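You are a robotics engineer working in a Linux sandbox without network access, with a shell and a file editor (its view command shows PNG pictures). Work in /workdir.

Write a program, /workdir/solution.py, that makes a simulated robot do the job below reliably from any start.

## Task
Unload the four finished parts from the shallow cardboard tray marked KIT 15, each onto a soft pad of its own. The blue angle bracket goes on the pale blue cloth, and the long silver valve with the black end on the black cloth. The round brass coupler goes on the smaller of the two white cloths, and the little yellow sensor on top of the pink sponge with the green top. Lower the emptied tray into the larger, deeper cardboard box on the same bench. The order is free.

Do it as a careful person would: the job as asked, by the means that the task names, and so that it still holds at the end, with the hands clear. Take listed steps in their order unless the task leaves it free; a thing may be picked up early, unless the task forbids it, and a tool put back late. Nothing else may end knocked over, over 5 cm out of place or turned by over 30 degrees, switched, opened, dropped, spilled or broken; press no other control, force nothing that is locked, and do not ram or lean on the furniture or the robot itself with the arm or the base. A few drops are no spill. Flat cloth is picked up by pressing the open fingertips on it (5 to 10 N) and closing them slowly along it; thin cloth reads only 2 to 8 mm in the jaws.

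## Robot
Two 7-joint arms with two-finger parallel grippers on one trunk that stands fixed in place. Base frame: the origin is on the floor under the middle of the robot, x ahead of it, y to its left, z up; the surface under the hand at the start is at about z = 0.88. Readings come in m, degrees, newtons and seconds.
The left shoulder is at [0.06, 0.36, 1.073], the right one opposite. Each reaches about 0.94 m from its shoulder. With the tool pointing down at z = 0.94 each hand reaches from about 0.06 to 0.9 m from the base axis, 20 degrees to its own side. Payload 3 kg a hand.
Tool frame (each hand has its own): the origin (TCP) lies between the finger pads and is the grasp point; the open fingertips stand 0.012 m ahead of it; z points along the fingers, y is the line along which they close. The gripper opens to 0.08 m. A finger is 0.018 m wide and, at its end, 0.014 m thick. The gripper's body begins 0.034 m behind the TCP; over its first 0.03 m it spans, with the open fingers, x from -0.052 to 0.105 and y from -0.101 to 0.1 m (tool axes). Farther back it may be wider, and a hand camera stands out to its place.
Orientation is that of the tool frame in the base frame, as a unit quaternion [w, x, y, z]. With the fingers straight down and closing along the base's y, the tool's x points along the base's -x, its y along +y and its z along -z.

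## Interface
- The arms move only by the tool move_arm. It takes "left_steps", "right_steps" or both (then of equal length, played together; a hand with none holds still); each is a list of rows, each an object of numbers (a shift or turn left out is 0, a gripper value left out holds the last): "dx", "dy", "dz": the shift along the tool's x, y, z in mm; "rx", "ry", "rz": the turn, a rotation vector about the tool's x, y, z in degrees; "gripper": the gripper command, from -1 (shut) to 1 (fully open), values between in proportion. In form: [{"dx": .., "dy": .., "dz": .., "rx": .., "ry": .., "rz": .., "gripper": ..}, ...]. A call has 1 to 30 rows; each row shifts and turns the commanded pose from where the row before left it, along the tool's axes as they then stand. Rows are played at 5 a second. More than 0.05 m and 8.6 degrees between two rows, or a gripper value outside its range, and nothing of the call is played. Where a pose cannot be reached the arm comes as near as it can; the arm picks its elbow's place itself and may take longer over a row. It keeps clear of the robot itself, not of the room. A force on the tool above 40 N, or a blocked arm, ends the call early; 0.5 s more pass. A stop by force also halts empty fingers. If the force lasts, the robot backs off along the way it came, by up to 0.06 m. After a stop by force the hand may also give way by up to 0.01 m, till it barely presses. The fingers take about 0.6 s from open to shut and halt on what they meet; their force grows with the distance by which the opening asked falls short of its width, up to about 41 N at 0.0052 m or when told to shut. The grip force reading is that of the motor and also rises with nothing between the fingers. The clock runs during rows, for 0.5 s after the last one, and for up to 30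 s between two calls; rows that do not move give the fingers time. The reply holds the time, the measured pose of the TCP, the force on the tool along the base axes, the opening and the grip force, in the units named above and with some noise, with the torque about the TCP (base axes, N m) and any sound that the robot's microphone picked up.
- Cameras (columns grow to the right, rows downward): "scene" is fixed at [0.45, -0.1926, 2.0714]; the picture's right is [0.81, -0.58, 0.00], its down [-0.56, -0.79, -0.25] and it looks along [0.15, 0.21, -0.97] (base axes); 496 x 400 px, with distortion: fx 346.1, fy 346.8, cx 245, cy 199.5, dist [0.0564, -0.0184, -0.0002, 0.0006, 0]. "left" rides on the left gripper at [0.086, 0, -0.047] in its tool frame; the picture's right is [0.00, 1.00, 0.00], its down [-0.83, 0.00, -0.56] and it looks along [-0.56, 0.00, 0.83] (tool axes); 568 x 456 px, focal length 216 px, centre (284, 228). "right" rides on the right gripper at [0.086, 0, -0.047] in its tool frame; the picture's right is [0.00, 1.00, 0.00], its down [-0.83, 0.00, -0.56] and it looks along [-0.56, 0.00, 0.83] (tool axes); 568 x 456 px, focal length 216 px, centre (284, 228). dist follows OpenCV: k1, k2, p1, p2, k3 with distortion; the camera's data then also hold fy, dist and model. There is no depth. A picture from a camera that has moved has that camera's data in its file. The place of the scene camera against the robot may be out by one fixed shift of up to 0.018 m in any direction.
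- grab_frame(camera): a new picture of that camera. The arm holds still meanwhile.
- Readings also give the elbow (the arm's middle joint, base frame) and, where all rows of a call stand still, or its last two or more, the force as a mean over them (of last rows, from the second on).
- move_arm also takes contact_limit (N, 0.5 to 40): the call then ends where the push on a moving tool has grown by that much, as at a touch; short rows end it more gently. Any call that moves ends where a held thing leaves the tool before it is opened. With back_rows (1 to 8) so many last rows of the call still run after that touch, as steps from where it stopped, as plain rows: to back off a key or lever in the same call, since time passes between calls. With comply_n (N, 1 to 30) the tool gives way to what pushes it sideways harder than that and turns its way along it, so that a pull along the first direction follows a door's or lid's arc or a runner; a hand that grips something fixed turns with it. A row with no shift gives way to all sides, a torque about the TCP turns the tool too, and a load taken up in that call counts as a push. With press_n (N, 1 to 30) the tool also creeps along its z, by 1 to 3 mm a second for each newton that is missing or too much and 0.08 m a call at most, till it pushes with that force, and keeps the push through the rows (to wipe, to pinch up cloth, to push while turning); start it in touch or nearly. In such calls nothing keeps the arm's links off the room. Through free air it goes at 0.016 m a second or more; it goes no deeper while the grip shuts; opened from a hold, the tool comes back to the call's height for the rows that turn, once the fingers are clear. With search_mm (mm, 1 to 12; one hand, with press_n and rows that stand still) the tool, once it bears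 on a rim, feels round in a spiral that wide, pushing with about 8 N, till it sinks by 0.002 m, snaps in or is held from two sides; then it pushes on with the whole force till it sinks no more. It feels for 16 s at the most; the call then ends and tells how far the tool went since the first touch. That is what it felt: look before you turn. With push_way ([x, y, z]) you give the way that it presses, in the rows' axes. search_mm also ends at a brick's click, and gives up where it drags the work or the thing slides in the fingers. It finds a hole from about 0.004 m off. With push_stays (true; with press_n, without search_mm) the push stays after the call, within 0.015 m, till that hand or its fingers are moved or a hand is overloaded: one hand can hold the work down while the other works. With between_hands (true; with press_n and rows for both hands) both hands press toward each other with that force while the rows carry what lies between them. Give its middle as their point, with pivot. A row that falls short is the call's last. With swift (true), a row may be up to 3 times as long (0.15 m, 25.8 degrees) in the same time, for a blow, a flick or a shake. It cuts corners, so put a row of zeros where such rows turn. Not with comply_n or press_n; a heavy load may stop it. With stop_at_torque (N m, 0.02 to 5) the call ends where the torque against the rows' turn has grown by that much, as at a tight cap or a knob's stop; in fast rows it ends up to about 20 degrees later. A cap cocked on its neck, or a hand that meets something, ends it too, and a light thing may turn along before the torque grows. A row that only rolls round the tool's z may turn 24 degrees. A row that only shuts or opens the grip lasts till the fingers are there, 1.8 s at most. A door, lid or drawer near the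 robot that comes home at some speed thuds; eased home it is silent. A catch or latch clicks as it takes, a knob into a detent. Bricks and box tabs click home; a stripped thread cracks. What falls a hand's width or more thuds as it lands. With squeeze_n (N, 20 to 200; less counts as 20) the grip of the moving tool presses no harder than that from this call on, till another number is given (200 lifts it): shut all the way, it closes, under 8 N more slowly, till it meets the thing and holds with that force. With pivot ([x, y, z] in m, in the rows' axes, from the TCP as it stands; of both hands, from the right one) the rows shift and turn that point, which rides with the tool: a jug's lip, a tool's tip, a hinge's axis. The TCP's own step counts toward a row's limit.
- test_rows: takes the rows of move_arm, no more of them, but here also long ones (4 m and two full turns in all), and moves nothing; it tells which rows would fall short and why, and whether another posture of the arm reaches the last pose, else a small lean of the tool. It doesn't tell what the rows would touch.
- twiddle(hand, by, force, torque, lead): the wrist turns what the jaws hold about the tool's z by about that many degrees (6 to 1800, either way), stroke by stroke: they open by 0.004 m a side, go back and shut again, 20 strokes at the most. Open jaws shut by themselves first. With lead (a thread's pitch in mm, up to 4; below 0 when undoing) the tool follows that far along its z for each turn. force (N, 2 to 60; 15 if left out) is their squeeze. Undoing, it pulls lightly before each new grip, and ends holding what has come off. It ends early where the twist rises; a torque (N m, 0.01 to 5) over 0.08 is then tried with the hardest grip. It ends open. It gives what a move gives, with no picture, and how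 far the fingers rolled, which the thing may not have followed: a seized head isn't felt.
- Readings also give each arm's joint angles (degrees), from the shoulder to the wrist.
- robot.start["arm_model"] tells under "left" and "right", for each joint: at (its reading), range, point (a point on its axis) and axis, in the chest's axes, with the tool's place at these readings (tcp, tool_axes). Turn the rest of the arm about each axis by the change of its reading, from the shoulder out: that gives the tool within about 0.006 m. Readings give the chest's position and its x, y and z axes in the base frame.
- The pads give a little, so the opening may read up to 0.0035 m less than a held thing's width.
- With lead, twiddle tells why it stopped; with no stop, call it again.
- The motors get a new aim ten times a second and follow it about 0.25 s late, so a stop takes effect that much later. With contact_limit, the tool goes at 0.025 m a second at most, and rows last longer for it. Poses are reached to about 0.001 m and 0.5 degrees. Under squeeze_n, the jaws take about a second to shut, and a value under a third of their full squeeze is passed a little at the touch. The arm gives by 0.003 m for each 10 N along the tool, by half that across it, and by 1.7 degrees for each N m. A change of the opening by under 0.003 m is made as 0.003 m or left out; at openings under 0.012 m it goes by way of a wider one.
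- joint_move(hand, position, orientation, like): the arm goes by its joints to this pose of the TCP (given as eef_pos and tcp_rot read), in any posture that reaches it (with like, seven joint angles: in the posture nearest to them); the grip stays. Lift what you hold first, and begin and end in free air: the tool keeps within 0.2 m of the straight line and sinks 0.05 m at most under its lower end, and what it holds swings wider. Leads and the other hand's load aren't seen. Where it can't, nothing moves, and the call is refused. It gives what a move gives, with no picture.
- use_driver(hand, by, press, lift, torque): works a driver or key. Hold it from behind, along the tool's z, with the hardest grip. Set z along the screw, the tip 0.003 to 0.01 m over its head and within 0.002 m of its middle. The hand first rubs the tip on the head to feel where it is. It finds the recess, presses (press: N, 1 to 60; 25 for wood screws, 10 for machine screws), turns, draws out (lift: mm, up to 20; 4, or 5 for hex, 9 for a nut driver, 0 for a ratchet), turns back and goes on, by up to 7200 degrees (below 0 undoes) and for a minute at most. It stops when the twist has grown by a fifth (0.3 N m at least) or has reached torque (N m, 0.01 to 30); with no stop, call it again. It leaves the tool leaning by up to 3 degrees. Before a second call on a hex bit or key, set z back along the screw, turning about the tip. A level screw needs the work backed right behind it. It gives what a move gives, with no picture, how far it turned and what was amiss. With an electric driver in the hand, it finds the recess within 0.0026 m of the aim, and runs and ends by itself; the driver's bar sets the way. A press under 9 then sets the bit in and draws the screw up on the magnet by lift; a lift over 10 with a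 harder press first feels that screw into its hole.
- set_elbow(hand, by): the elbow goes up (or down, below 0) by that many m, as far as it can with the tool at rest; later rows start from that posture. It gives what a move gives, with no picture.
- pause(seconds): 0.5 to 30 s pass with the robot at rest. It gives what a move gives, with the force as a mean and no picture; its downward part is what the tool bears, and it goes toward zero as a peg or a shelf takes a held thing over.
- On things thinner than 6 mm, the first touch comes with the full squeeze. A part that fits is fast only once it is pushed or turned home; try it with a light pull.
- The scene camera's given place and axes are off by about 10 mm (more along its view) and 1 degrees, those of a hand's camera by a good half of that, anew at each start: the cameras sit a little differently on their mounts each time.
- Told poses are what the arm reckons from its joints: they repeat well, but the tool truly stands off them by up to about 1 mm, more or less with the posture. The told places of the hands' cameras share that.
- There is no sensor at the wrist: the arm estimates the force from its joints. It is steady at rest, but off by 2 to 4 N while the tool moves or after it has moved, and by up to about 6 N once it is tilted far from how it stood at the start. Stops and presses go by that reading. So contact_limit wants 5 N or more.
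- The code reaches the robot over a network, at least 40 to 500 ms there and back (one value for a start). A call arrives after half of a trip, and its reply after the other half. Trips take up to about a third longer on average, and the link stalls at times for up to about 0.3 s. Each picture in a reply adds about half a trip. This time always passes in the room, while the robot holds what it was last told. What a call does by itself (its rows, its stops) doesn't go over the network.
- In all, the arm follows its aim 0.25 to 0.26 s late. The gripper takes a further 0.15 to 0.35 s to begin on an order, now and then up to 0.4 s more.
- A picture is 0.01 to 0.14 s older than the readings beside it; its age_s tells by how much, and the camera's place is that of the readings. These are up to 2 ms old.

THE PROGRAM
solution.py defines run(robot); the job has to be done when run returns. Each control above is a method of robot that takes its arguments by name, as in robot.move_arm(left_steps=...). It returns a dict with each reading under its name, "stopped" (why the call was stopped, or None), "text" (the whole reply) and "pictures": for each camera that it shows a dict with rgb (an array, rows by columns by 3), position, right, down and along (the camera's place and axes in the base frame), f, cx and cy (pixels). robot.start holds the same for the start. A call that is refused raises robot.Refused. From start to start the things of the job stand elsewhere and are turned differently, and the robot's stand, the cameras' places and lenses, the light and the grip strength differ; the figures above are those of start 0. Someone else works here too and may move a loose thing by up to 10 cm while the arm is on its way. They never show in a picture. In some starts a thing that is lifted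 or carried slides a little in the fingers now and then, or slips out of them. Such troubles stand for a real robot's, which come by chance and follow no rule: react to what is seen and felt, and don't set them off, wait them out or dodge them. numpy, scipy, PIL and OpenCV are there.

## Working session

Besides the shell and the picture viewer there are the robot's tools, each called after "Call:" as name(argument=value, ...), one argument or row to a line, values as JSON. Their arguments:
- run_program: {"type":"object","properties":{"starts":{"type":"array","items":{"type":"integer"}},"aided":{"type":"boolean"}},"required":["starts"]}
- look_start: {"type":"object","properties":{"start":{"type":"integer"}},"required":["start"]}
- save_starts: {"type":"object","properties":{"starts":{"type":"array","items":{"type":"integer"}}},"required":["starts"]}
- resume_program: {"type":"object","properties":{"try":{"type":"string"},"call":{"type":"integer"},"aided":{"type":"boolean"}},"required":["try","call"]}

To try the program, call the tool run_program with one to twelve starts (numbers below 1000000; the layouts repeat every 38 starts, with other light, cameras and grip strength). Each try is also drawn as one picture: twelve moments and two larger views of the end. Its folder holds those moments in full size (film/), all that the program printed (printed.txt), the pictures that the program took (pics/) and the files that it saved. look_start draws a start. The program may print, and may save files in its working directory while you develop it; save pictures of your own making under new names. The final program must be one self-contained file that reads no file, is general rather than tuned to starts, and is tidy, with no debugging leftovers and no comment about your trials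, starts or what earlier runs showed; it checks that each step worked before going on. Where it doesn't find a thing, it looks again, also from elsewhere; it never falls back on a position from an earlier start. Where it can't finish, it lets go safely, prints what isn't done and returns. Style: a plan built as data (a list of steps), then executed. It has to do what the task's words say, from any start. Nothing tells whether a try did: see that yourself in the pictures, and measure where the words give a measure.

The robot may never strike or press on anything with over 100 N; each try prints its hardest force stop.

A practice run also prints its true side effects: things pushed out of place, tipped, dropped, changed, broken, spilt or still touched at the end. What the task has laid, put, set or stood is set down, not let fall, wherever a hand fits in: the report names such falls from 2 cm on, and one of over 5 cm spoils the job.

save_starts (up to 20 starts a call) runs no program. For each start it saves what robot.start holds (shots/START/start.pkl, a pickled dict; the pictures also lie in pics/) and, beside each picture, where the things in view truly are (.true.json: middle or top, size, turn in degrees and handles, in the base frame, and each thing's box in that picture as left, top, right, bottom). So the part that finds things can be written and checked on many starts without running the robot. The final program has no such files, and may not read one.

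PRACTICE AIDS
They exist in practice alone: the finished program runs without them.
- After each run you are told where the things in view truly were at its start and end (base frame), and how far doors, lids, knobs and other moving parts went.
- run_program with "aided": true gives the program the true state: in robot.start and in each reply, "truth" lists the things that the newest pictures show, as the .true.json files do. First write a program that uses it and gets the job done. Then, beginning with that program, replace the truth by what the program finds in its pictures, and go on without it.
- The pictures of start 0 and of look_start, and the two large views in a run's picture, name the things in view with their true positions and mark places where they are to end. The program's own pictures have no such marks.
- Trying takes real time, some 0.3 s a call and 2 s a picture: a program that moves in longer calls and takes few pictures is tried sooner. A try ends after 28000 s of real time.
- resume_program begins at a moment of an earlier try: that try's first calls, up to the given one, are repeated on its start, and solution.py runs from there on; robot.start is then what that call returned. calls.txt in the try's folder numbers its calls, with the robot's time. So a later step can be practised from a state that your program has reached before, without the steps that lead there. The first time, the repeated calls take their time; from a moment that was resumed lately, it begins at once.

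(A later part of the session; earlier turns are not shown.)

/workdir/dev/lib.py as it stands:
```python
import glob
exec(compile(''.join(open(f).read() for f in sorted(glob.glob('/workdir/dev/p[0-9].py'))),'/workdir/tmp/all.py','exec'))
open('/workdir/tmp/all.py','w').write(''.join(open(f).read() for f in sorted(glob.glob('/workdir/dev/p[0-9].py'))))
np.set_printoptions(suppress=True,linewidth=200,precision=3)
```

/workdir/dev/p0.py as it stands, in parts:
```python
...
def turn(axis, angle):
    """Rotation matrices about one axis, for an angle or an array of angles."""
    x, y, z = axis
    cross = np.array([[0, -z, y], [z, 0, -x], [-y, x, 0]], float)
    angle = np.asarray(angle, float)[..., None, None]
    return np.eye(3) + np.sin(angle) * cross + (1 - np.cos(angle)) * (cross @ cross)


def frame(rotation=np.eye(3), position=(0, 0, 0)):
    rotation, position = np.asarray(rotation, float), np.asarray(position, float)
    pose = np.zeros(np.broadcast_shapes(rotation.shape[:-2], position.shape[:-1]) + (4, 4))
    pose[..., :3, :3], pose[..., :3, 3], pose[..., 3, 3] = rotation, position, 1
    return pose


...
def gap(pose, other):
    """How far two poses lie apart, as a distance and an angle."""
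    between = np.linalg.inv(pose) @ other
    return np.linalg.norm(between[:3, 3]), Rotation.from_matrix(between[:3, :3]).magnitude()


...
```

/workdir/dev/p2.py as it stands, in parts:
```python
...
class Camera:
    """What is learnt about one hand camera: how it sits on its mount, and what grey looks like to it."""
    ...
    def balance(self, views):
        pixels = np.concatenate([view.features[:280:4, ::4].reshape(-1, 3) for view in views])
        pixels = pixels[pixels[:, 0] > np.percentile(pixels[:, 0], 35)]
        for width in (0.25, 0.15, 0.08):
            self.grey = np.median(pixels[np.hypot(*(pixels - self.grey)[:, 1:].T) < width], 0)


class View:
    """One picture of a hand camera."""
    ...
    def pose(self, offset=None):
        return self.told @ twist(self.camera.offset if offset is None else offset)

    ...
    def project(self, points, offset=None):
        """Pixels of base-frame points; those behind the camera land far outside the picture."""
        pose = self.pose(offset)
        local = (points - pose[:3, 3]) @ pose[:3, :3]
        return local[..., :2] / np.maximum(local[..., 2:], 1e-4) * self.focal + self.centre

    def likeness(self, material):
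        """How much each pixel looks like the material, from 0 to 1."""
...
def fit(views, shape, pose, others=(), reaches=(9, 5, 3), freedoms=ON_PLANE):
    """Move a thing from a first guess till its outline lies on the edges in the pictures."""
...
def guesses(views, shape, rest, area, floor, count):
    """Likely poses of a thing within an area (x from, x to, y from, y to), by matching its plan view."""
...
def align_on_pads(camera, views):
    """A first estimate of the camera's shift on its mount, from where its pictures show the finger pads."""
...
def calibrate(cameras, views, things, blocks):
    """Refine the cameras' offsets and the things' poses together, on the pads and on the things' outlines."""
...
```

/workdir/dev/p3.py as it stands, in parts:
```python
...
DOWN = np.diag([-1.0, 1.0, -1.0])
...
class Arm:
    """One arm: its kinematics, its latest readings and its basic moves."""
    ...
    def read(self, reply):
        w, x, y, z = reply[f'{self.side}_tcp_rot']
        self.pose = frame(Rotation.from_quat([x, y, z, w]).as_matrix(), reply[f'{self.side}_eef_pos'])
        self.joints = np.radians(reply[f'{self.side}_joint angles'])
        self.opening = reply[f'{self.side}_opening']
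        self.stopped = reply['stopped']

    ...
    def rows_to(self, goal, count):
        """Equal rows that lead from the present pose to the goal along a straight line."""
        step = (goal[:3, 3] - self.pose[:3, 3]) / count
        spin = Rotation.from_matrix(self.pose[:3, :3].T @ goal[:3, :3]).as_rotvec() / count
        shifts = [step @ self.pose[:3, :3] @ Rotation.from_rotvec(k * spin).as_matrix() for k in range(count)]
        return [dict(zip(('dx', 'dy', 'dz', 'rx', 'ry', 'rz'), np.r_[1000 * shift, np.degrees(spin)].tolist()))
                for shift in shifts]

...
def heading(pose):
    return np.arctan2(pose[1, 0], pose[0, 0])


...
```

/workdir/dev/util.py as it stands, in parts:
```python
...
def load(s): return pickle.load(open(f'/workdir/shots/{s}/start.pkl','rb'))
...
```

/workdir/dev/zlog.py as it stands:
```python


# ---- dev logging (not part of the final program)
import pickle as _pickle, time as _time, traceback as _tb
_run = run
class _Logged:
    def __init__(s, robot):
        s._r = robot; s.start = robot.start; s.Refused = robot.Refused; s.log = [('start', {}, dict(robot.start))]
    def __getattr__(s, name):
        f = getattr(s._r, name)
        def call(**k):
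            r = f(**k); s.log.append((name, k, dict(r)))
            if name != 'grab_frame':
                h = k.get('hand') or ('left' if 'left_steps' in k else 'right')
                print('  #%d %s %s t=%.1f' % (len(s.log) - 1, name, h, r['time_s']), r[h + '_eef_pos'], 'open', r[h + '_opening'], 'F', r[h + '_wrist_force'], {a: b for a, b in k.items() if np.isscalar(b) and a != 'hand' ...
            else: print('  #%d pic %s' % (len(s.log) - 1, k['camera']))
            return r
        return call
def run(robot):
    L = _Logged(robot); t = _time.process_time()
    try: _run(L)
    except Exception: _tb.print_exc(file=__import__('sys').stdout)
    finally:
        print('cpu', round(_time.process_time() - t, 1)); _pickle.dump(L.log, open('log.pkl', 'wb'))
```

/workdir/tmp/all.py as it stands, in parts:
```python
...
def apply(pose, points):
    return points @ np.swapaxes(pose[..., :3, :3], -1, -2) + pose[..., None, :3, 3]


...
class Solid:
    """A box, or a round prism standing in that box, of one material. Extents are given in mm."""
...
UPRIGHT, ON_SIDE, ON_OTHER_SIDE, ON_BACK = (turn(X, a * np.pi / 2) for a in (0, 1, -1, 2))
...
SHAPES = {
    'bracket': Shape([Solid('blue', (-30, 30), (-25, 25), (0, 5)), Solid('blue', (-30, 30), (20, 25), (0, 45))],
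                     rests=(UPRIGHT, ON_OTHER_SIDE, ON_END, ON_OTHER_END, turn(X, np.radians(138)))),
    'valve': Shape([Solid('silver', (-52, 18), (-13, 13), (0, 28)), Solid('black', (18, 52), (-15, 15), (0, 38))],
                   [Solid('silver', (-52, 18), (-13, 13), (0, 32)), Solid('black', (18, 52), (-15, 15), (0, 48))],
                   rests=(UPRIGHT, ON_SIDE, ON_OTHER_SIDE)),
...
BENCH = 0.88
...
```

View /workdir/tmp/a.png

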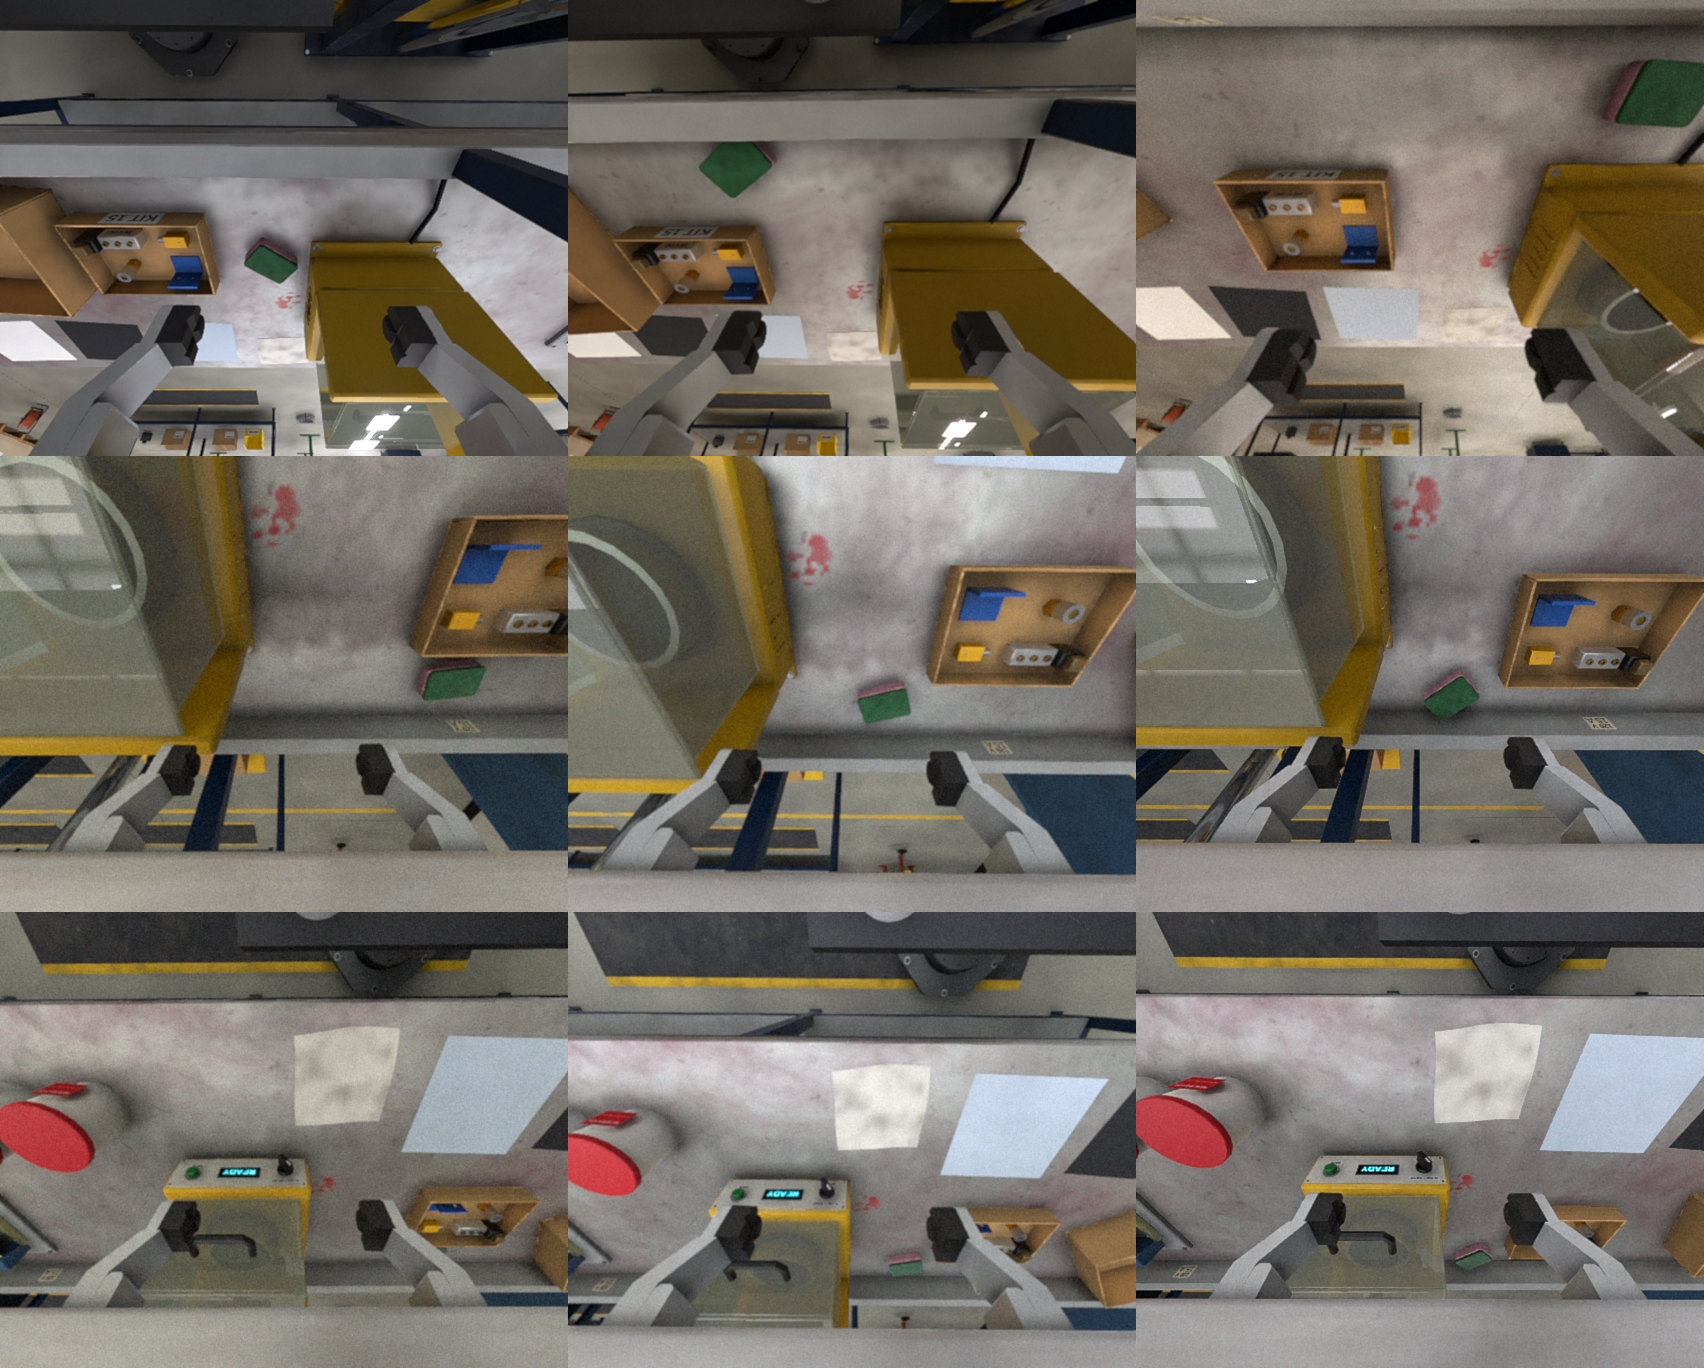

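```bash
cd /workdir && cat >> dev/util.py <<'EOF'

NAMES={'angle bracket':'bracket','solenoid valve':'valve','air coupler':'coupler','proximity sensor':'sensor','kit box':'tray','shipping box':'box','scouring sponge':'sponge','shop rag':'small white cloth'}
def T4(R,p):
    T=np.eye(4); T[:3,:3]=R; T[:3,3]=p; return T
def Rz(a): return Rot.from_euler('z',a,degrees=True).as_matrix()
def true_things(ts):
    out={}; sq=[]
    for t in ts:
        n=NAMES.get(t['name'])
        if n and 'yaw' in t: out[n]=T4(Rz(t['yaw']),[*t['centre'][:2],t['foot_top_z'][0]])
        elif 'corners' in t and (n or t['name']=='test square'):
            c=np.array(t['corners']); e=[c[1]-c[0]+c[2]-c[3],c[2]-c[1]+c[3]-c[0]]; d=max(e,key=lambda v:np.hypot(*v[:2]))
            T=T4(Rz(np.degrees(np.arctan2(d[1],d[0]))),[*t['centre'][:2],0.88])
            if n: out[n]=T
            else: sq.append(T)
    mix=None
    for t in ts:
        if t['name']=='mixer hood':
            p=np.array(t['pivot']); back=p[0]<t['centre'][0]; mix=T4(Rz(180*back),[p[0]+(0.12 if back else -0.12),p[1],0.88])
    if mix is None and sq:
        return out
    if mix is not None:
        out['mixer']=mix
        for T in sq:
            y=(np.linalg.inv(mix)@T)[1,3]; out[['blue cloth','black cloth','large white cloth'][int(np.argmin(abs(np.array([.44,.71,.98])-y)))]]=T
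    return out
def runlog(path): return pickle.load(open(path+'/log.pkl','rb'))
def log_truth(L):
    T={}
    for _,_,r in L[::-1]:
        for t in r.get('truth',[]): T[(t['name'],tuple(np.round(t['centre'],1)) if t['name']=='test square' else 0)]=t
    return true_things(list(T.values()))
EOF
cat > dev/t2.py <<'EOF'
import sys; sys.path.insert(0,'/workdir/dev')
import util as U, pickle,time,glob
from lib import *
def views_of(L,upto=None):
    cams={h:Camera() for h in('left','right')}; V=[]; op={}
    for n,k,r in L[:upto]:
        for h in cams:
            op[h]=r.get(h+'_opening',op.get(h))
            if h in (r.get('pictures') or {}): V.append(View(r['pictures'][h],cams[h],op[h]))
    return cams,V
def err(name,pose,T):
    if name not in T: return 'no truth'
    d=np.linalg.inv(T[name])@pose; per=SHAPES[name].period if name!='coupler' else 1e-3
    return '%5.1f %5.1f mm %5.1f deg'%(*(1000*(pose-T[name])[:2,3]),(np.degrees(heading(d))+per/2)%per-per/2)
if __name__=='__main__':
  for s in map(int,sys.argv[1:]):
    L=U.runlog(f'/workdir/runs/005_start{s}'); T=U.log_truth(L); cams,V=views_of(L); t=time.process_time()
    for c in cams.values():
        vs=[v for v in V if v.camera is c]; c.balance(vs); align_on_pads(c,vs)
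    calibrate(list(cams.values()),V,{},None)
    print('start',s,'cpu',time.process_time()-t)
    things={}
    blocks=lambda name:[(p,b) for n,p in things.items() if n!=name and 'cloth' not in n for b in SHAPES[n].blocks]
    for name in('mixer','box','tray','blue cloth','black cloth','large white cloth','small white cloth','sponge'):
        t=time.process_time(); sh=SHAPES[name]
        G=guesses(V,sh,UPRIGHT,(0.15,1.1,-0.85,0.85),BENCH,3); t1=time.process_time()-t
        S=sorted([fit(V,sh,g,blocks(name),(14,9,5,3)) for g in G],key=lambda s:-s.match)
        print(' ',name.ljust(18),' | '.join('%s m%.2f s%.2f'%(err(name,x.pose,T),x.match,x.seen) for x in S),'cpu %.1f %.1f'%(t1,time.process_time()-t))
        if S: things[name]=S[0].pose
EOF
timeout 550 python dev/t2.py 0 1 2 3
```

```text
start 0 cpu 0.49449964300000004
  mixer               13.3   5.1 mm   8.4 deg m0.11 s0.46 | -41.2  58.0 mm  67.1 deg m0.09 s0.48 | -112.2  78.3 mm  71.2 deg m0.02 s0.51 cpu 0.2 0.3
  box                 -0.1   2.3 mm   0.5 deg m0.87 s1.00 |  40.0  -7.8 mm -89.4 deg m0.46 s0.94 | -40.7  12.9 mm -89.5 deg m0.33 s0.91 cpu 0.1 0.2
  tray                96.8 382.8 mm -60.7 deg m0.88 s0.19 |   0.4   3.4 mm   0.1 deg m0.84 s1.00 | -31.3  30.6 mm -89.3 deg m0.36 s1.00 cpu 0.0 0.2
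  blue cloth           0.1   1.3 mm  -0.0 deg m0.86 s0.92 |   1.1  30.6 mm  -0.1 deg m0.37 s0.83 |   0.9   8.9 mm -40.9 deg m0.07 s0.94 cpu 0.1 0.3
  black cloth         -0.8   1.3 mm   0.2 deg m0.78 s1.00 |  64.1  -4.1 mm   0.7 deg m0.28 s1.00 |  -1.7   2.1 mm -36.5 deg m0.07 s1.00 cpu 0.1 0.3
  large white cloth   -0.6   0.4 mm   0.2 deg m0.92 s1.00 | -20.0 -764.3 mm   4.9 deg m0.21 s1.00 |   8.6  -0.4 mm  40.4 deg m0.05 s1.00 cpu 0.1 0.2
  small white cloth    0.8  -0.1 mm  -0.1 deg m0.59 s1.00 |  71.8 831.3 mm  -0.4 deg m0.48 s1.00 |   9.7 828.2 mm  -0.6 deg m0.34 s1.00 cpu 0.0 0.1
  sponge               1.3   3.3 mm   0.6 deg m0.74 s0.77 |   1.3   3.3 mm   0.6 deg m0.74 s0.77 |   1.1   2.4 mm   5.6 deg m0.69 s0.77 cpu 0.4 0.7
start 1 cpu 0.5002333409999999
  mixer              -41.7 -44.1 mm  20.2 deg m0.21 s0.46 | -65.4   0.1 mm -43.3 deg m0.18 s0.63 | -178.2 -117.1 mm -43.6 deg m0.08 s0.81 cpu 0.2 0.3
  box                 -1.9   0.4 mm  -0.5 deg m0.65 s0.81 | -30.0  29.7 mm  89.6 deg m0.46 s0.67 | -10.7 -28.3 mm  89.9 deg m0.16 s0.76 cpu 0.1 0.3
  tray               -62.2 -319.0 mm  -4.5 deg m0.75 s0.19 | -36.3 -351.4 mm  85.0 deg m0.72 s0.29 | -25.3 -167.8 mm -83.9 deg m0.21 s0.50 cpu 0.0 0.2
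  blue cloth          -2.2  -2.4 mm   0.0 deg m0.94 s1.00 |  -2.2  -2.5 mm   0.0 deg m0.94 s1.00 |  -2.6  -9.4 mm  44.8 deg m0.16 s1.00 cpu 0.1 0.3
  black cloth         -1.6  -0.8 mm  -0.1 deg m0.88 s1.00 |  -1.6  -0.8 mm  -0.1 deg m0.88 s1.00 |  -4.6  -3.5 mm  -8.5 deg m0.44 s1.00 cpu 0.1 0.3
  large white cloth   -3.7   0.1 mm  -0.1 deg m0.85 s1.00 |  -3.7   0.1 mm  -0.1 deg m0.85 s1.00 | -14.4   9.2 mm  34.1 deg m0.19 s1.00 cpu 0.1 0.3
  small white cloth  -15.2 -827.6 mm  -1.0 deg m0.44 s1.00 | -76.9 -830.2 mm  -0.8 deg m0.42 s1.00 | -429.4 400.5 mm -28.5 deg m0.32 s0.88 cpu 0.0 0.2
  sponge              -1.2  -1.7 mm  -0.9 deg m0.79 s0.64 |  -1.2  -1.8 mm  -0.8 deg m0.79 s0.64 |   1.4 -22.4 mm -90.0 deg m0.39 s0.72 cpu 0.4 0.6
start 2 cpu 0.49550053799999993
  mixer               33.6  -7.4 mm  -0.5 deg m0.31 s0.48 | 236.6  -9.6 mm 179.6 deg m0.16 s0.43 | -17.6  46.0 mm  65.1 deg m0.11 s0.56 cpu 0.2 0.3
  box                  3.4  -2.6 mm  -0.4 deg m0.81 s1.00 |   3.4  -2.6 mm  -0.4 deg m0.81 s1.00 |  46.1  -8.8 mm  89.2 deg m0.27 s1.00 cpu 0.1 0.3
  tray                 9.9 363.6 mm  37.0 deg m0.77 s0.39 |   4.3  -2.2 mm  -0.7 deg m0.73 s1.00 | 149.4 469.3 mm  37.2 deg m0.68 s0.37 cpu 0.0 0.2
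  blue cloth           5.7  -1.0 mm  -0.4 deg m0.79 s1.00 | -42.8   0.7 mm  -0.5 deg m0.38 s1.00 |   3.0  -4.4 mm -35.9 deg m0.08 s1.00 cpu 0.1 0.3
  black cloth          2.0  -1.8 mm   0.1 deg m0.80 s1.00 |  -3.4 -59.8 mm   0.1 deg m0.29 s1.00 |   6.8  -0.8 mm -33.2 deg m0.08 s1.00 cpu 0.1 0.3
  large white cloth    3.3  -3.1 mm  -0.4 deg m0.94 s1.00 | -41.8 -756.5 mm  -3.4 deg m0.28 s1.00 |   2.3  -9.0 mm  31.4 deg m0.11 s1.00 cpu 0.1 0.2
  small white cloth    5.9  -0.7 mm  -0.4 deg m0.64 s1.00 |  76.7 826.1 mm  -1.1 deg m0.54 s1.00 |  12.3 824.1 mm  -1.5 deg m0.32 s1.00 cpu 0.0 0.1
  sponge               8.2  -2.6 mm  -1.6 deg m0.60 s0.79 |   8.2  -2.5 mm  -1.9 deg m0.60 s0.79 |  17.7  13.5 mm -84.2 deg m0.32 s0.78 cpu 0.4 0.8
start 3 cpu 0.5055044560000006
  mixer              -41.4 -66.5 mm  35.5 deg m0.10 s0.42 | -54.4 -176.1 mm -11.7 deg m0.02 s0.52 | -90.0 -70.0 mm  90.0 deg m0.00 s0.44 cpu 0.2 0.3
  box                 -2.2  -0.6 mm   0.2 deg m0.83 s1.00 |  36.0 -19.4 mm -89.5 deg m0.27 s0.93 |  -6.6  -9.7 mm -50.3 deg m0.08 s0.97 cpu 0.1 0.3
  tray                -2.5  -2.1 mm  -0.2 deg m0.84 s0.86 | -87.0 -404.9 mm -73.6 deg m0.79 s0.23 | -50.7 -514.4 mm -70.6 deg m0.52 s0.13 cpu 0.0 0.2
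  blue cloth          -4.3  -2.7 mm  -0.1 deg m0.93 s1.00 |  -4.3  -2.7 mm  -0.1 deg m0.93 s1.00 | -13.0  -1.2 mm -30.4 deg m0.15 s1.00 cpu 0.1 0.3
  black cloth         -1.0  -1.1 mm   0.6 deg m0.71 s1.00 |  -5.9  -2.8 mm  -1.5 deg m0.66 s1.00 |  -6.4 -57.3 mm  -0.1 deg m0.27 s0.97 cpu 0.1 0.3
  large white cloth   -3.7   0.5 mm   0.4 deg m0.80 s0.84 | -50.9  -2.3 mm   1.2 deg m0.33 s0.77 | -14.5   7.1 mm  35.0 deg m0.19 s0.88 cpu 0.1 0.3
  small white cloth  -77.1 -831.2 mm  -0.5 deg m0.54 s0.73 | -13.9 -828.3 mm  -0.9 deg m0.49 s0.77 | -80.2 -766.9 mm  -0.3 deg m0.43 s0.80 cpu 0.0 0.2
  sponge              -2.0  -0.9 mm   0.6 deg m0.57 s0.65 |   1.3  -0.6 mm -26.4 deg m0.24 s0.46 |  -4.2 -42.5 mm   1.6 deg m0.16 s0.91 cpu 0.4 0.5
```

```bash
cd /workdir && cat > dev/t3.py <<'EOF'
import sys; sys.path.insert(0,'/workdir/dev')
from t2 import *
def draw(im,v,P,col=(0,255,0)):
    n=len(P)//2; c=v.pose()
    for i in range(n):
        for a,b in((i,(i+1)%n),(n+i,n+(i+1)%n))+(((i,i+n),) if n<7 else ()):
            Xs=P[a]+np.linspace(0,1,25)[:,None]*(P[b]-P[a]); Xs=Xs[(Xs-c[:3,3])@c[:3,2]>0.03]
            if len(Xs)>1: cv2.polylines(im,[(v.project(Xs)*16).clip(-1e6,1e6).astype(np.int32)],False,col,1,cv2.LINE_AA,4)
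def pics_of(L): return [r['pictures'][h]['rgb'] for n,k,r in L for h in('left','right') if h in (r.get('pictures') or {})]
def calibrated(s,run='005'):
    L=U.runlog(f'/workdir/runs/{run}_start{s}'); T=U.log_truth(L); cams,V=views_of(L)
    for c in cams.values():
        vs=[v for v in V if v.camera is c]; c.balance(vs); align_on_pads(c,vs)
    th={n:p for n,p in T.items() if n in('box','tray','blue cloth','black cloth','large white cloth')}
    blocks=lambda name:[(p,b) for n,p in T.items() if n!=name and 'cloth' not in n for b in SHAPES[n].blocks]
    calibrate(list(cams.values()),V,{},None); calibrate(list(cams.values()),V,th,blocks)
    return L,T,cams,V,th
if __name__=='__main__':
    ims=[]
    for s,ks in((0,(1,3)),(1,(0,2)),(3,(2,)),(11,(3,))):
        L,T,cams,V,th=calibrated(s); P=pics_of(L); print([err(n,p,T) for n,p in th.items()])
        for k in ks:
            a=np.clip(P[k][...,::-1]*1.4,0,255).astype(np.uint8); b=cv2.cvtColor((V[k].likeness('olive')*255).astype(np.uint8),cv2.COLOR_GRAY2BGR)
            for im in(a,b):
                for so in SHAPES['mixer'].solids: draw(im,V[k],apply(T['mixer'],so.corners))
            ims.append(np.vstack([a,b]))
    cv2.imwrite('/workdir/tmp/a.png',np.vstack([np.hstack(ims[i:i+3]) for i in range(0,6,3)]))
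EOF
timeout 550 python dev/t3.py
```

```text
['  1.7  -0.8 mm   0.1 deg', '  1.9  -0.2 mm   0.2 deg', '  1.2  -0.8 mm  -0.1 deg', '  0.6  -0.2 mm   0.1 deg', '  1.0  -0.6 mm  -0.1 deg']
[' -0.1  -1.7 mm  -0.1 deg', '  0.1  -0.6 mm  -0.4 deg', '  0.5  -1.4 mm   0.1 deg', '  1.3  -1.1 mm   0.1 deg', '  0.7  -1.1 mm  -0.1 deg']
[' -0.5  -0.9 mm  -0.1 deg', ' -0.2  -1.1 mm   0.2 deg', ' -0.6  -1.1 mm   0.0 deg', '  1.9  -0.8 mm   0.2 deg', '  0.2  -0.7 mm   0.2 deg']
['  2.2   0.6 mm  -0.0 deg', '  1.2   1.0 mm   0.1 deg', '  1.4  -0.0 mm  -0.0 deg', '  1.5   0.6 mm   0.0 deg', '  0.1  -0.7 mm   0.1 deg']
```

View /workdir/tmp/a.png

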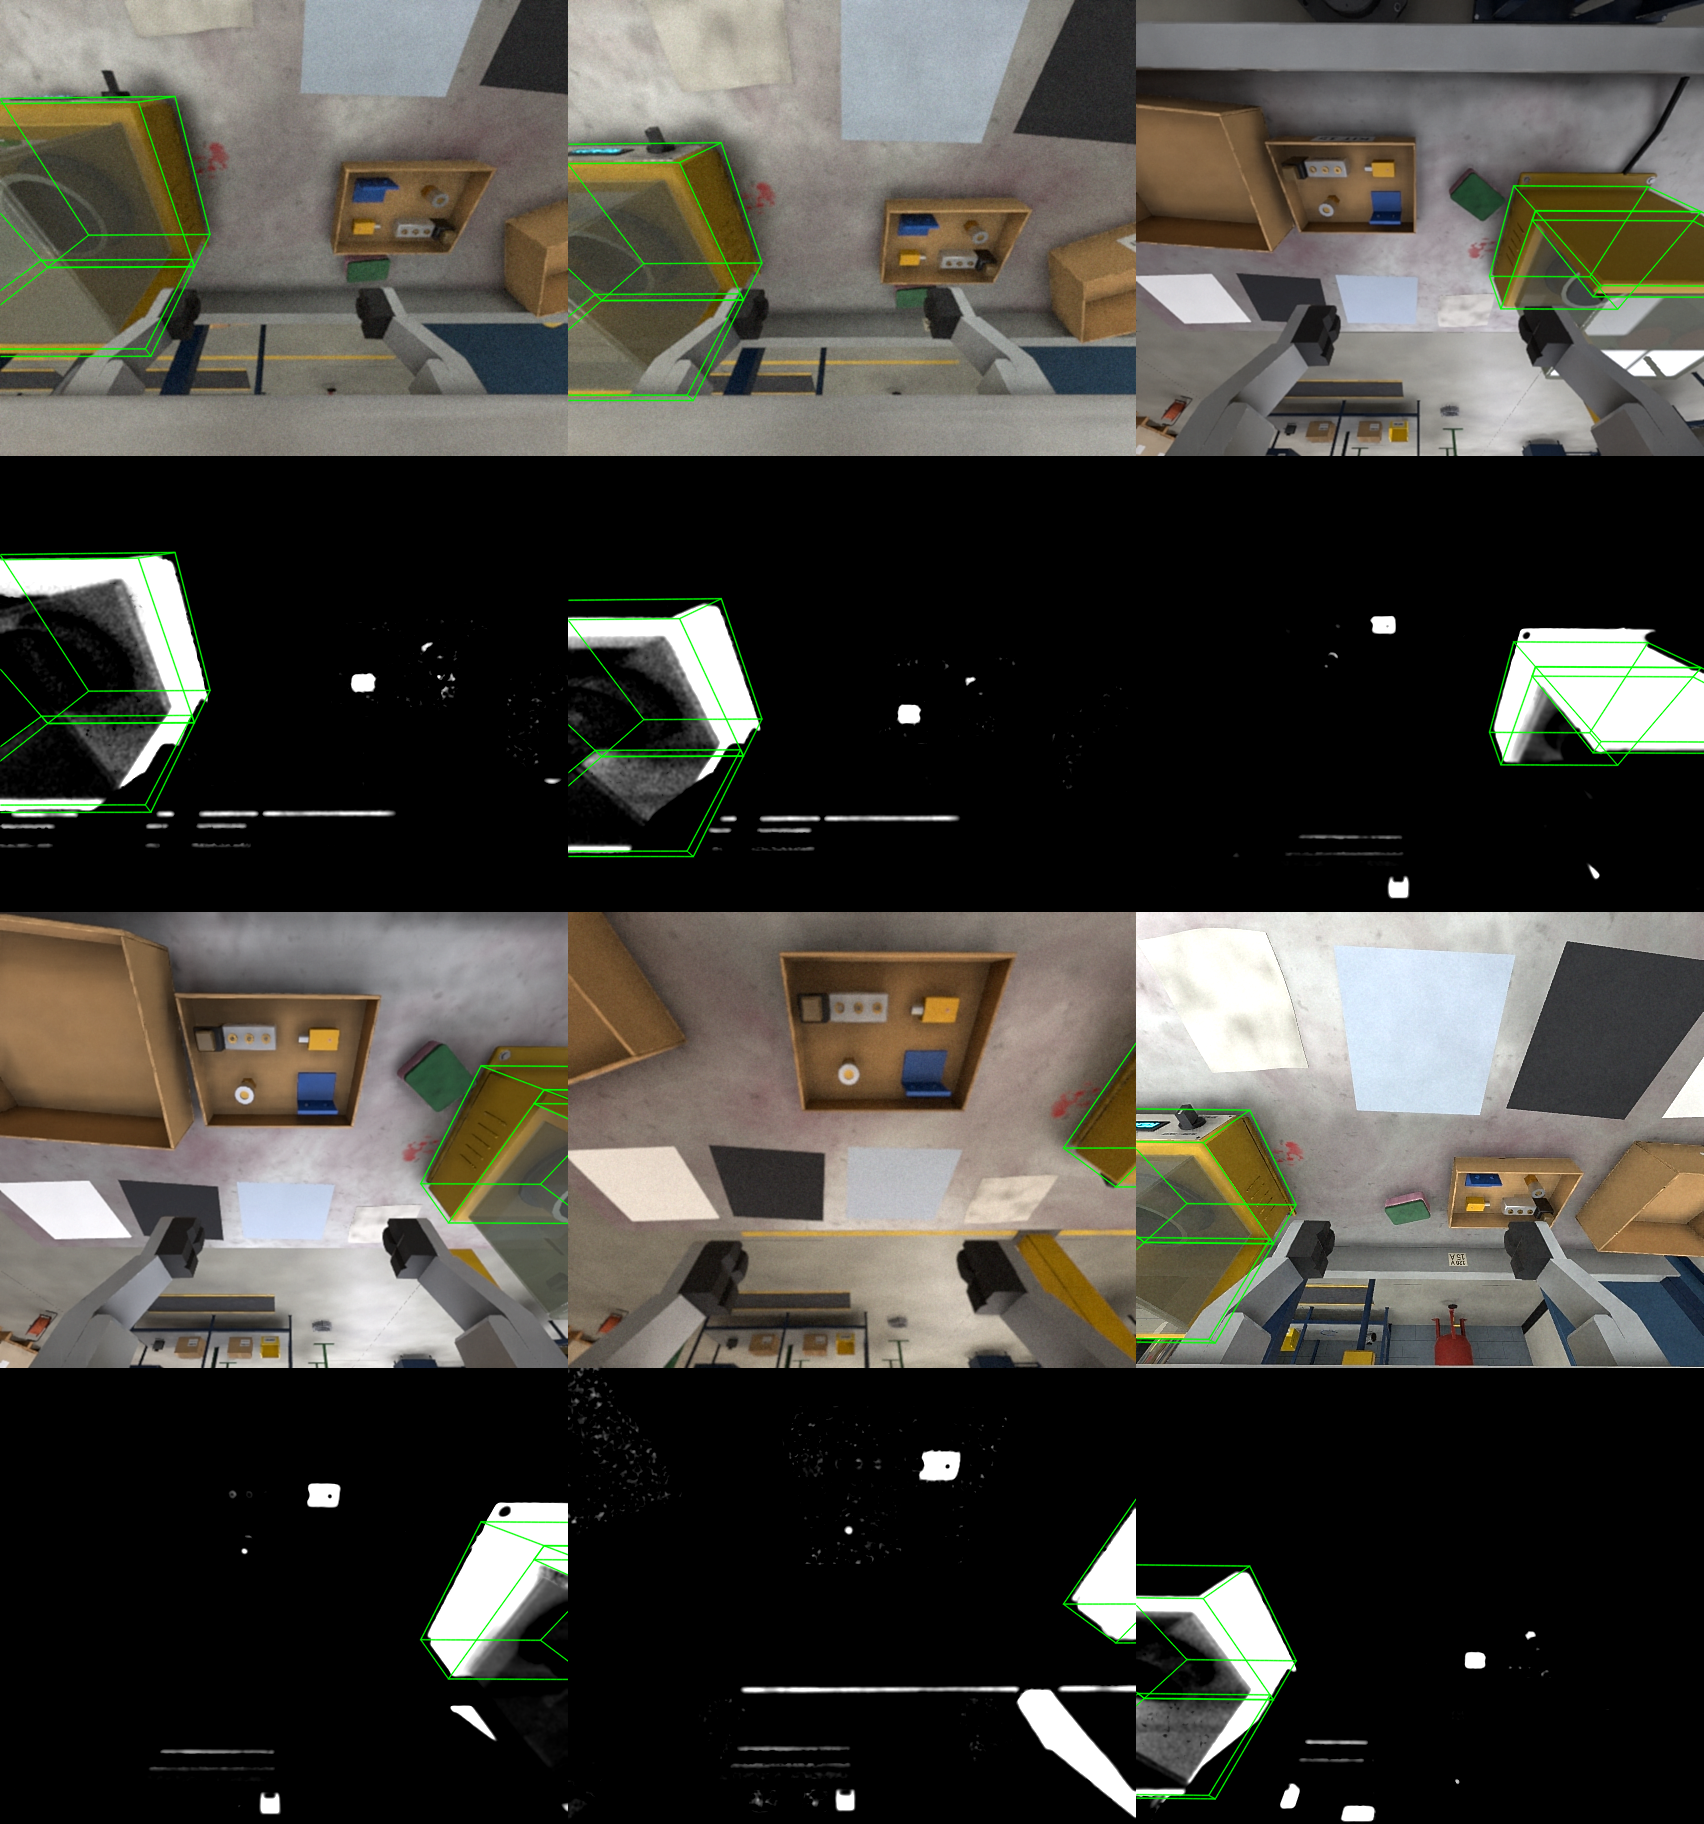

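```bash
cd /workdir && cat > dev/t4.py <<'EOF'
import sys; sys.path.insert(0,'/workdir/dev')
from t3 import *
ims=[]
extra=[Solid('a',(320,360),(-900,1150),(0,70)),Solid('a',(320,360),(1110,1150),(70,670)),Solid('a',(320,360),(-120,-80),(70,670)),Solid('a',(-400,360),(-900,1150),(0,0.1)),
 Solid('olive',(-130,130),(-130,130),(0,100)),Solid('olive',(118,130),(-130,130),(100,255)),Solid('a',(130,155),(-130,130),(0,4))]
for s,ks in((1,(7,6)),(7,(7,6)),(0,(4,)),(2,(4,))):
    L,T,cams,V,th=calibrated(s); P=pics_of(L)
    for k in ks:
        a=np.clip(P[k][...,::-1]*1.8,0,255).astype(np.uint8)
        for so in extra: draw(a,V[k],apply(T['mixer'],so.corners))
        ims.append(cv2.resize(a,None,fx=1.5,fy=1.5))
cv2.imwrite('/workdir/tmp/a.png',np.vstack([np.hstack(ims[i:i+2]) for i in range(0,6,2)]))
EOF
timeout 550 python dev/t4.py
```

```text
(no output)
```

View /workdir/tmp/a.png

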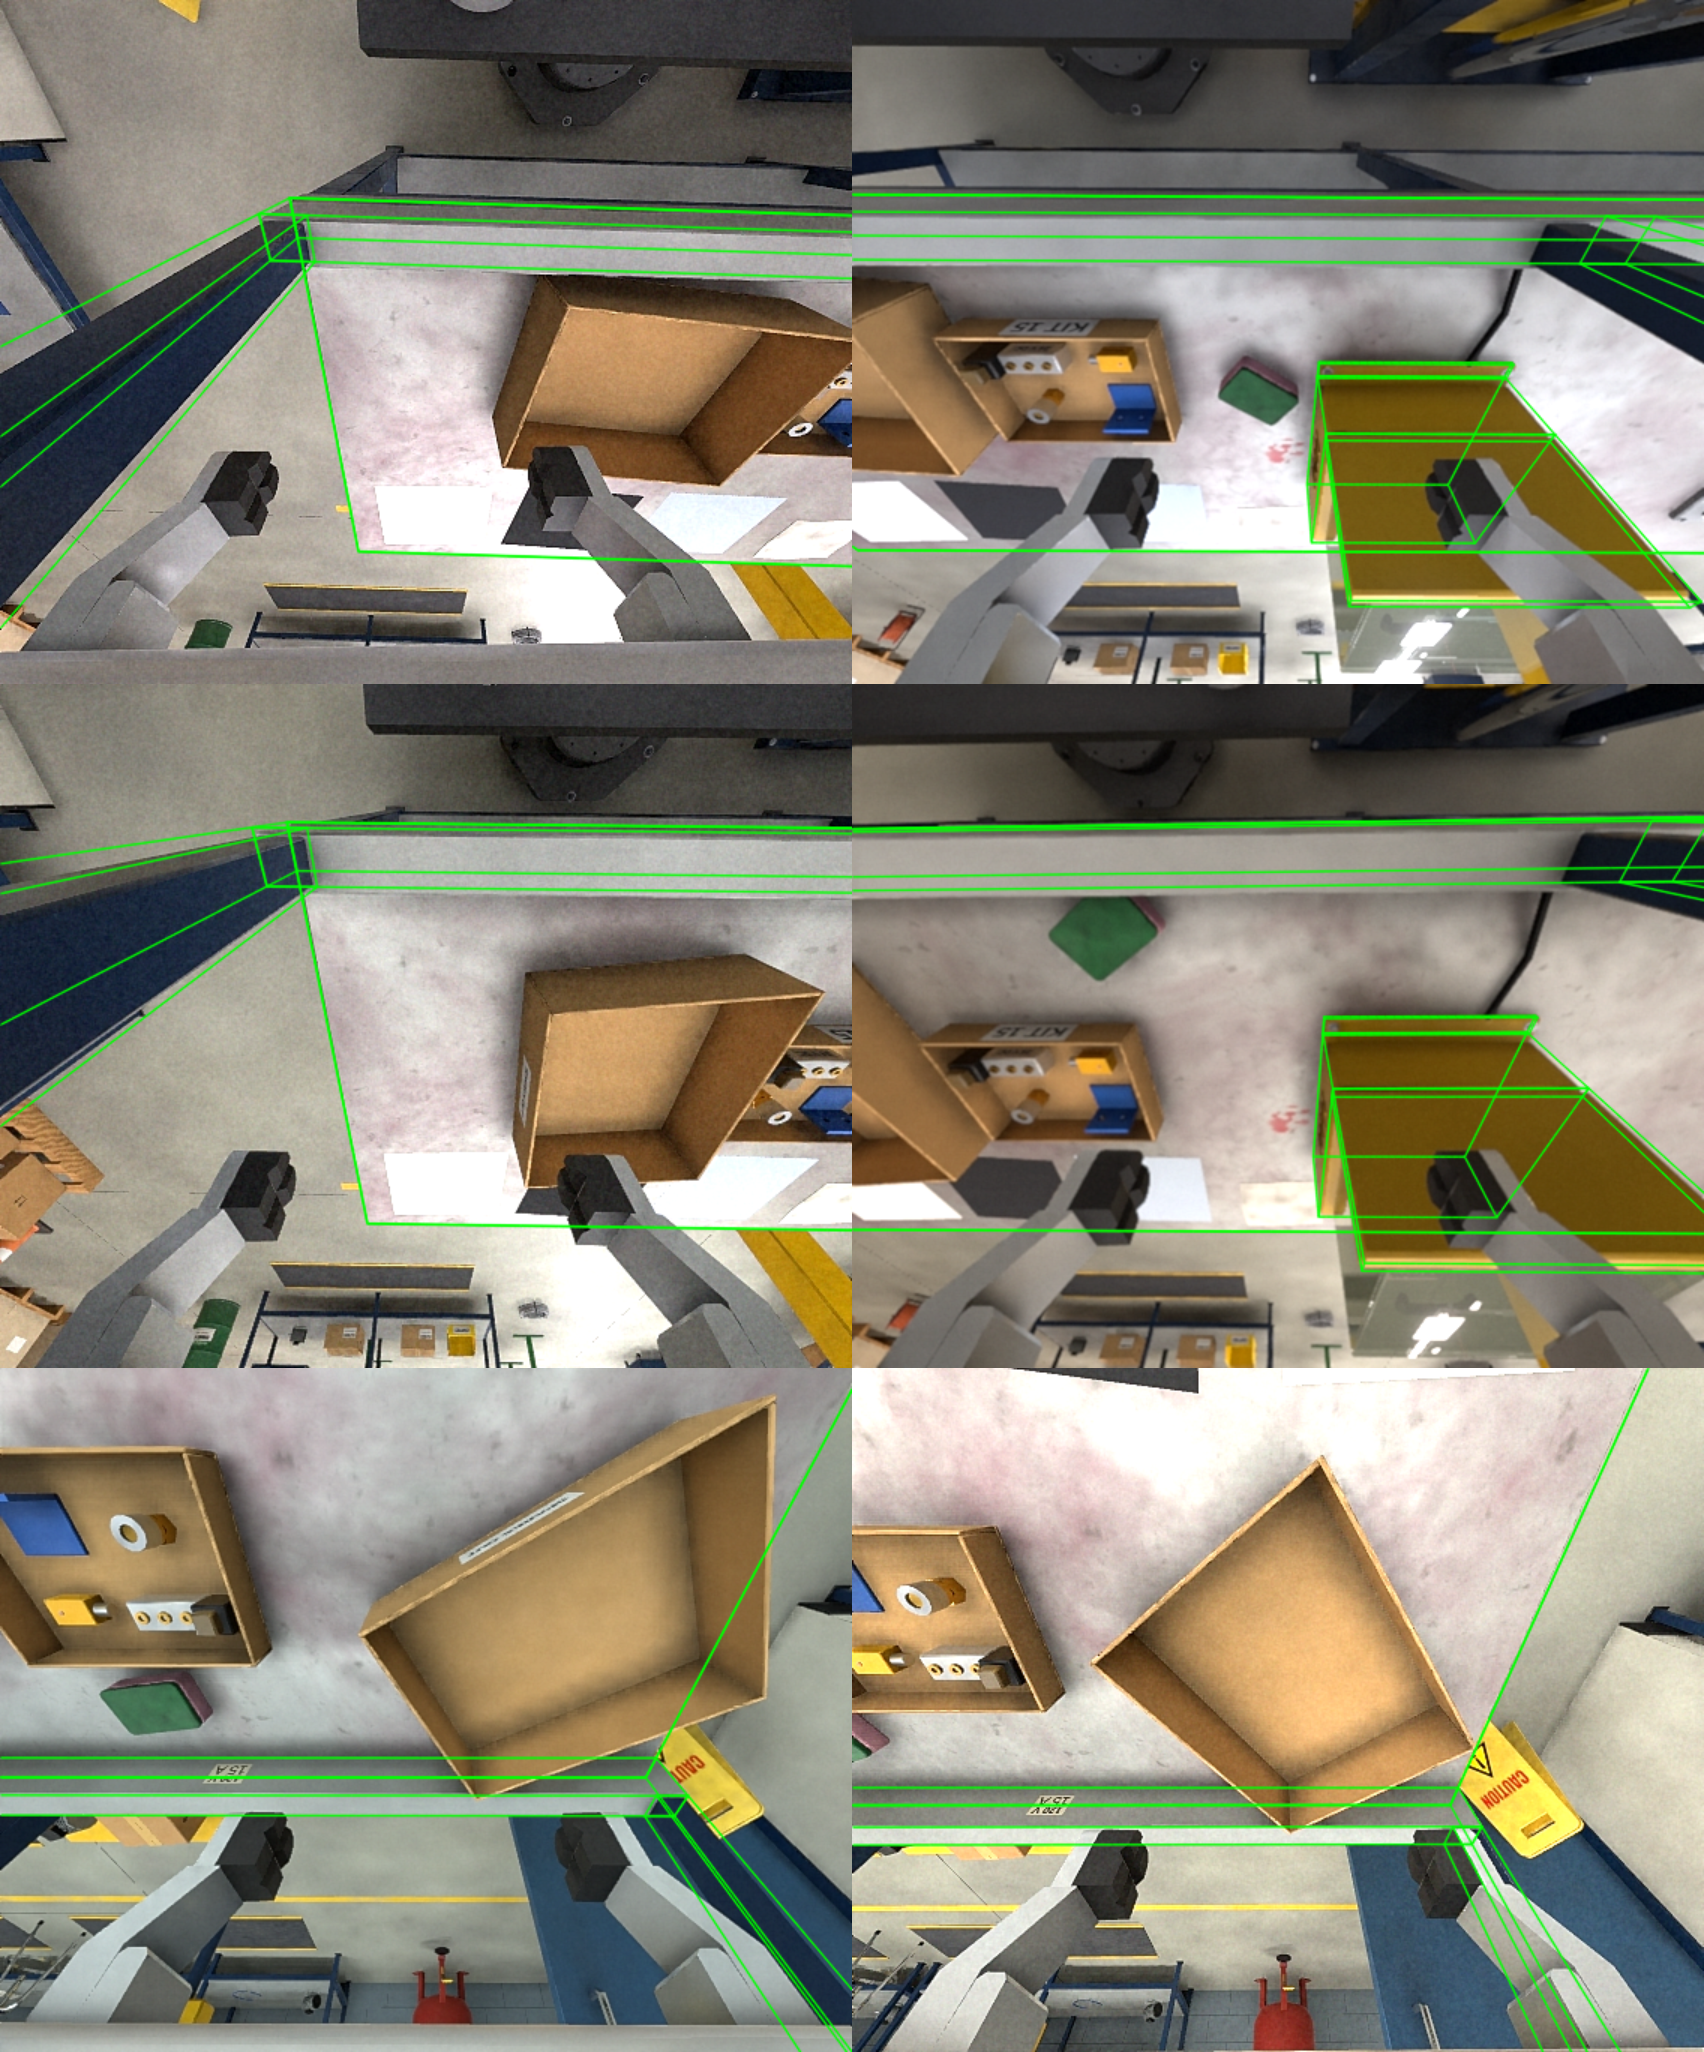

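```bash
cd /workdir && cat > tmp/survey.py <<'EOF'

def run(robot):
    arms=[Arm(robot,s) for s in('left','right')]
    def both(goals):
        n=max(int(max(gap(a.pose,g)[0]/0.04,np.degrees(gap(a.pose,g)[1])/6))+1 for a,g in zip(arms,goals))
        r=robot.move_arm(**{a.side+'_steps':a.rows_to(g,n) for a,g in zip(arms,goals)})
        for a in arms: a.read(r)
        for a in arms: robot.grab_frame(camera=a.side)
    both([frame(DOWN,(0.52,0.16*a.outward,1.18)) for a in arms])
    R=lambda yaw,p: turn(Z,np.radians(yaw))@turn(Y,np.radians(-p))@DOWN
    both([frame(R(0,75),(0.62,0.42,1.2)),frame(R(0,75),(0.62,-0.2,1.27))])
    both([frame(R(30,80),(0.66,0.25,1.15)),frame(R(0,60),(0.72,-0.45,1.3))])
EOF
cat dev/p0.py dev/p2.py dev/p3.py tmp/survey.py dev/zlog.py > solution.py
```

```text
(no output)
```

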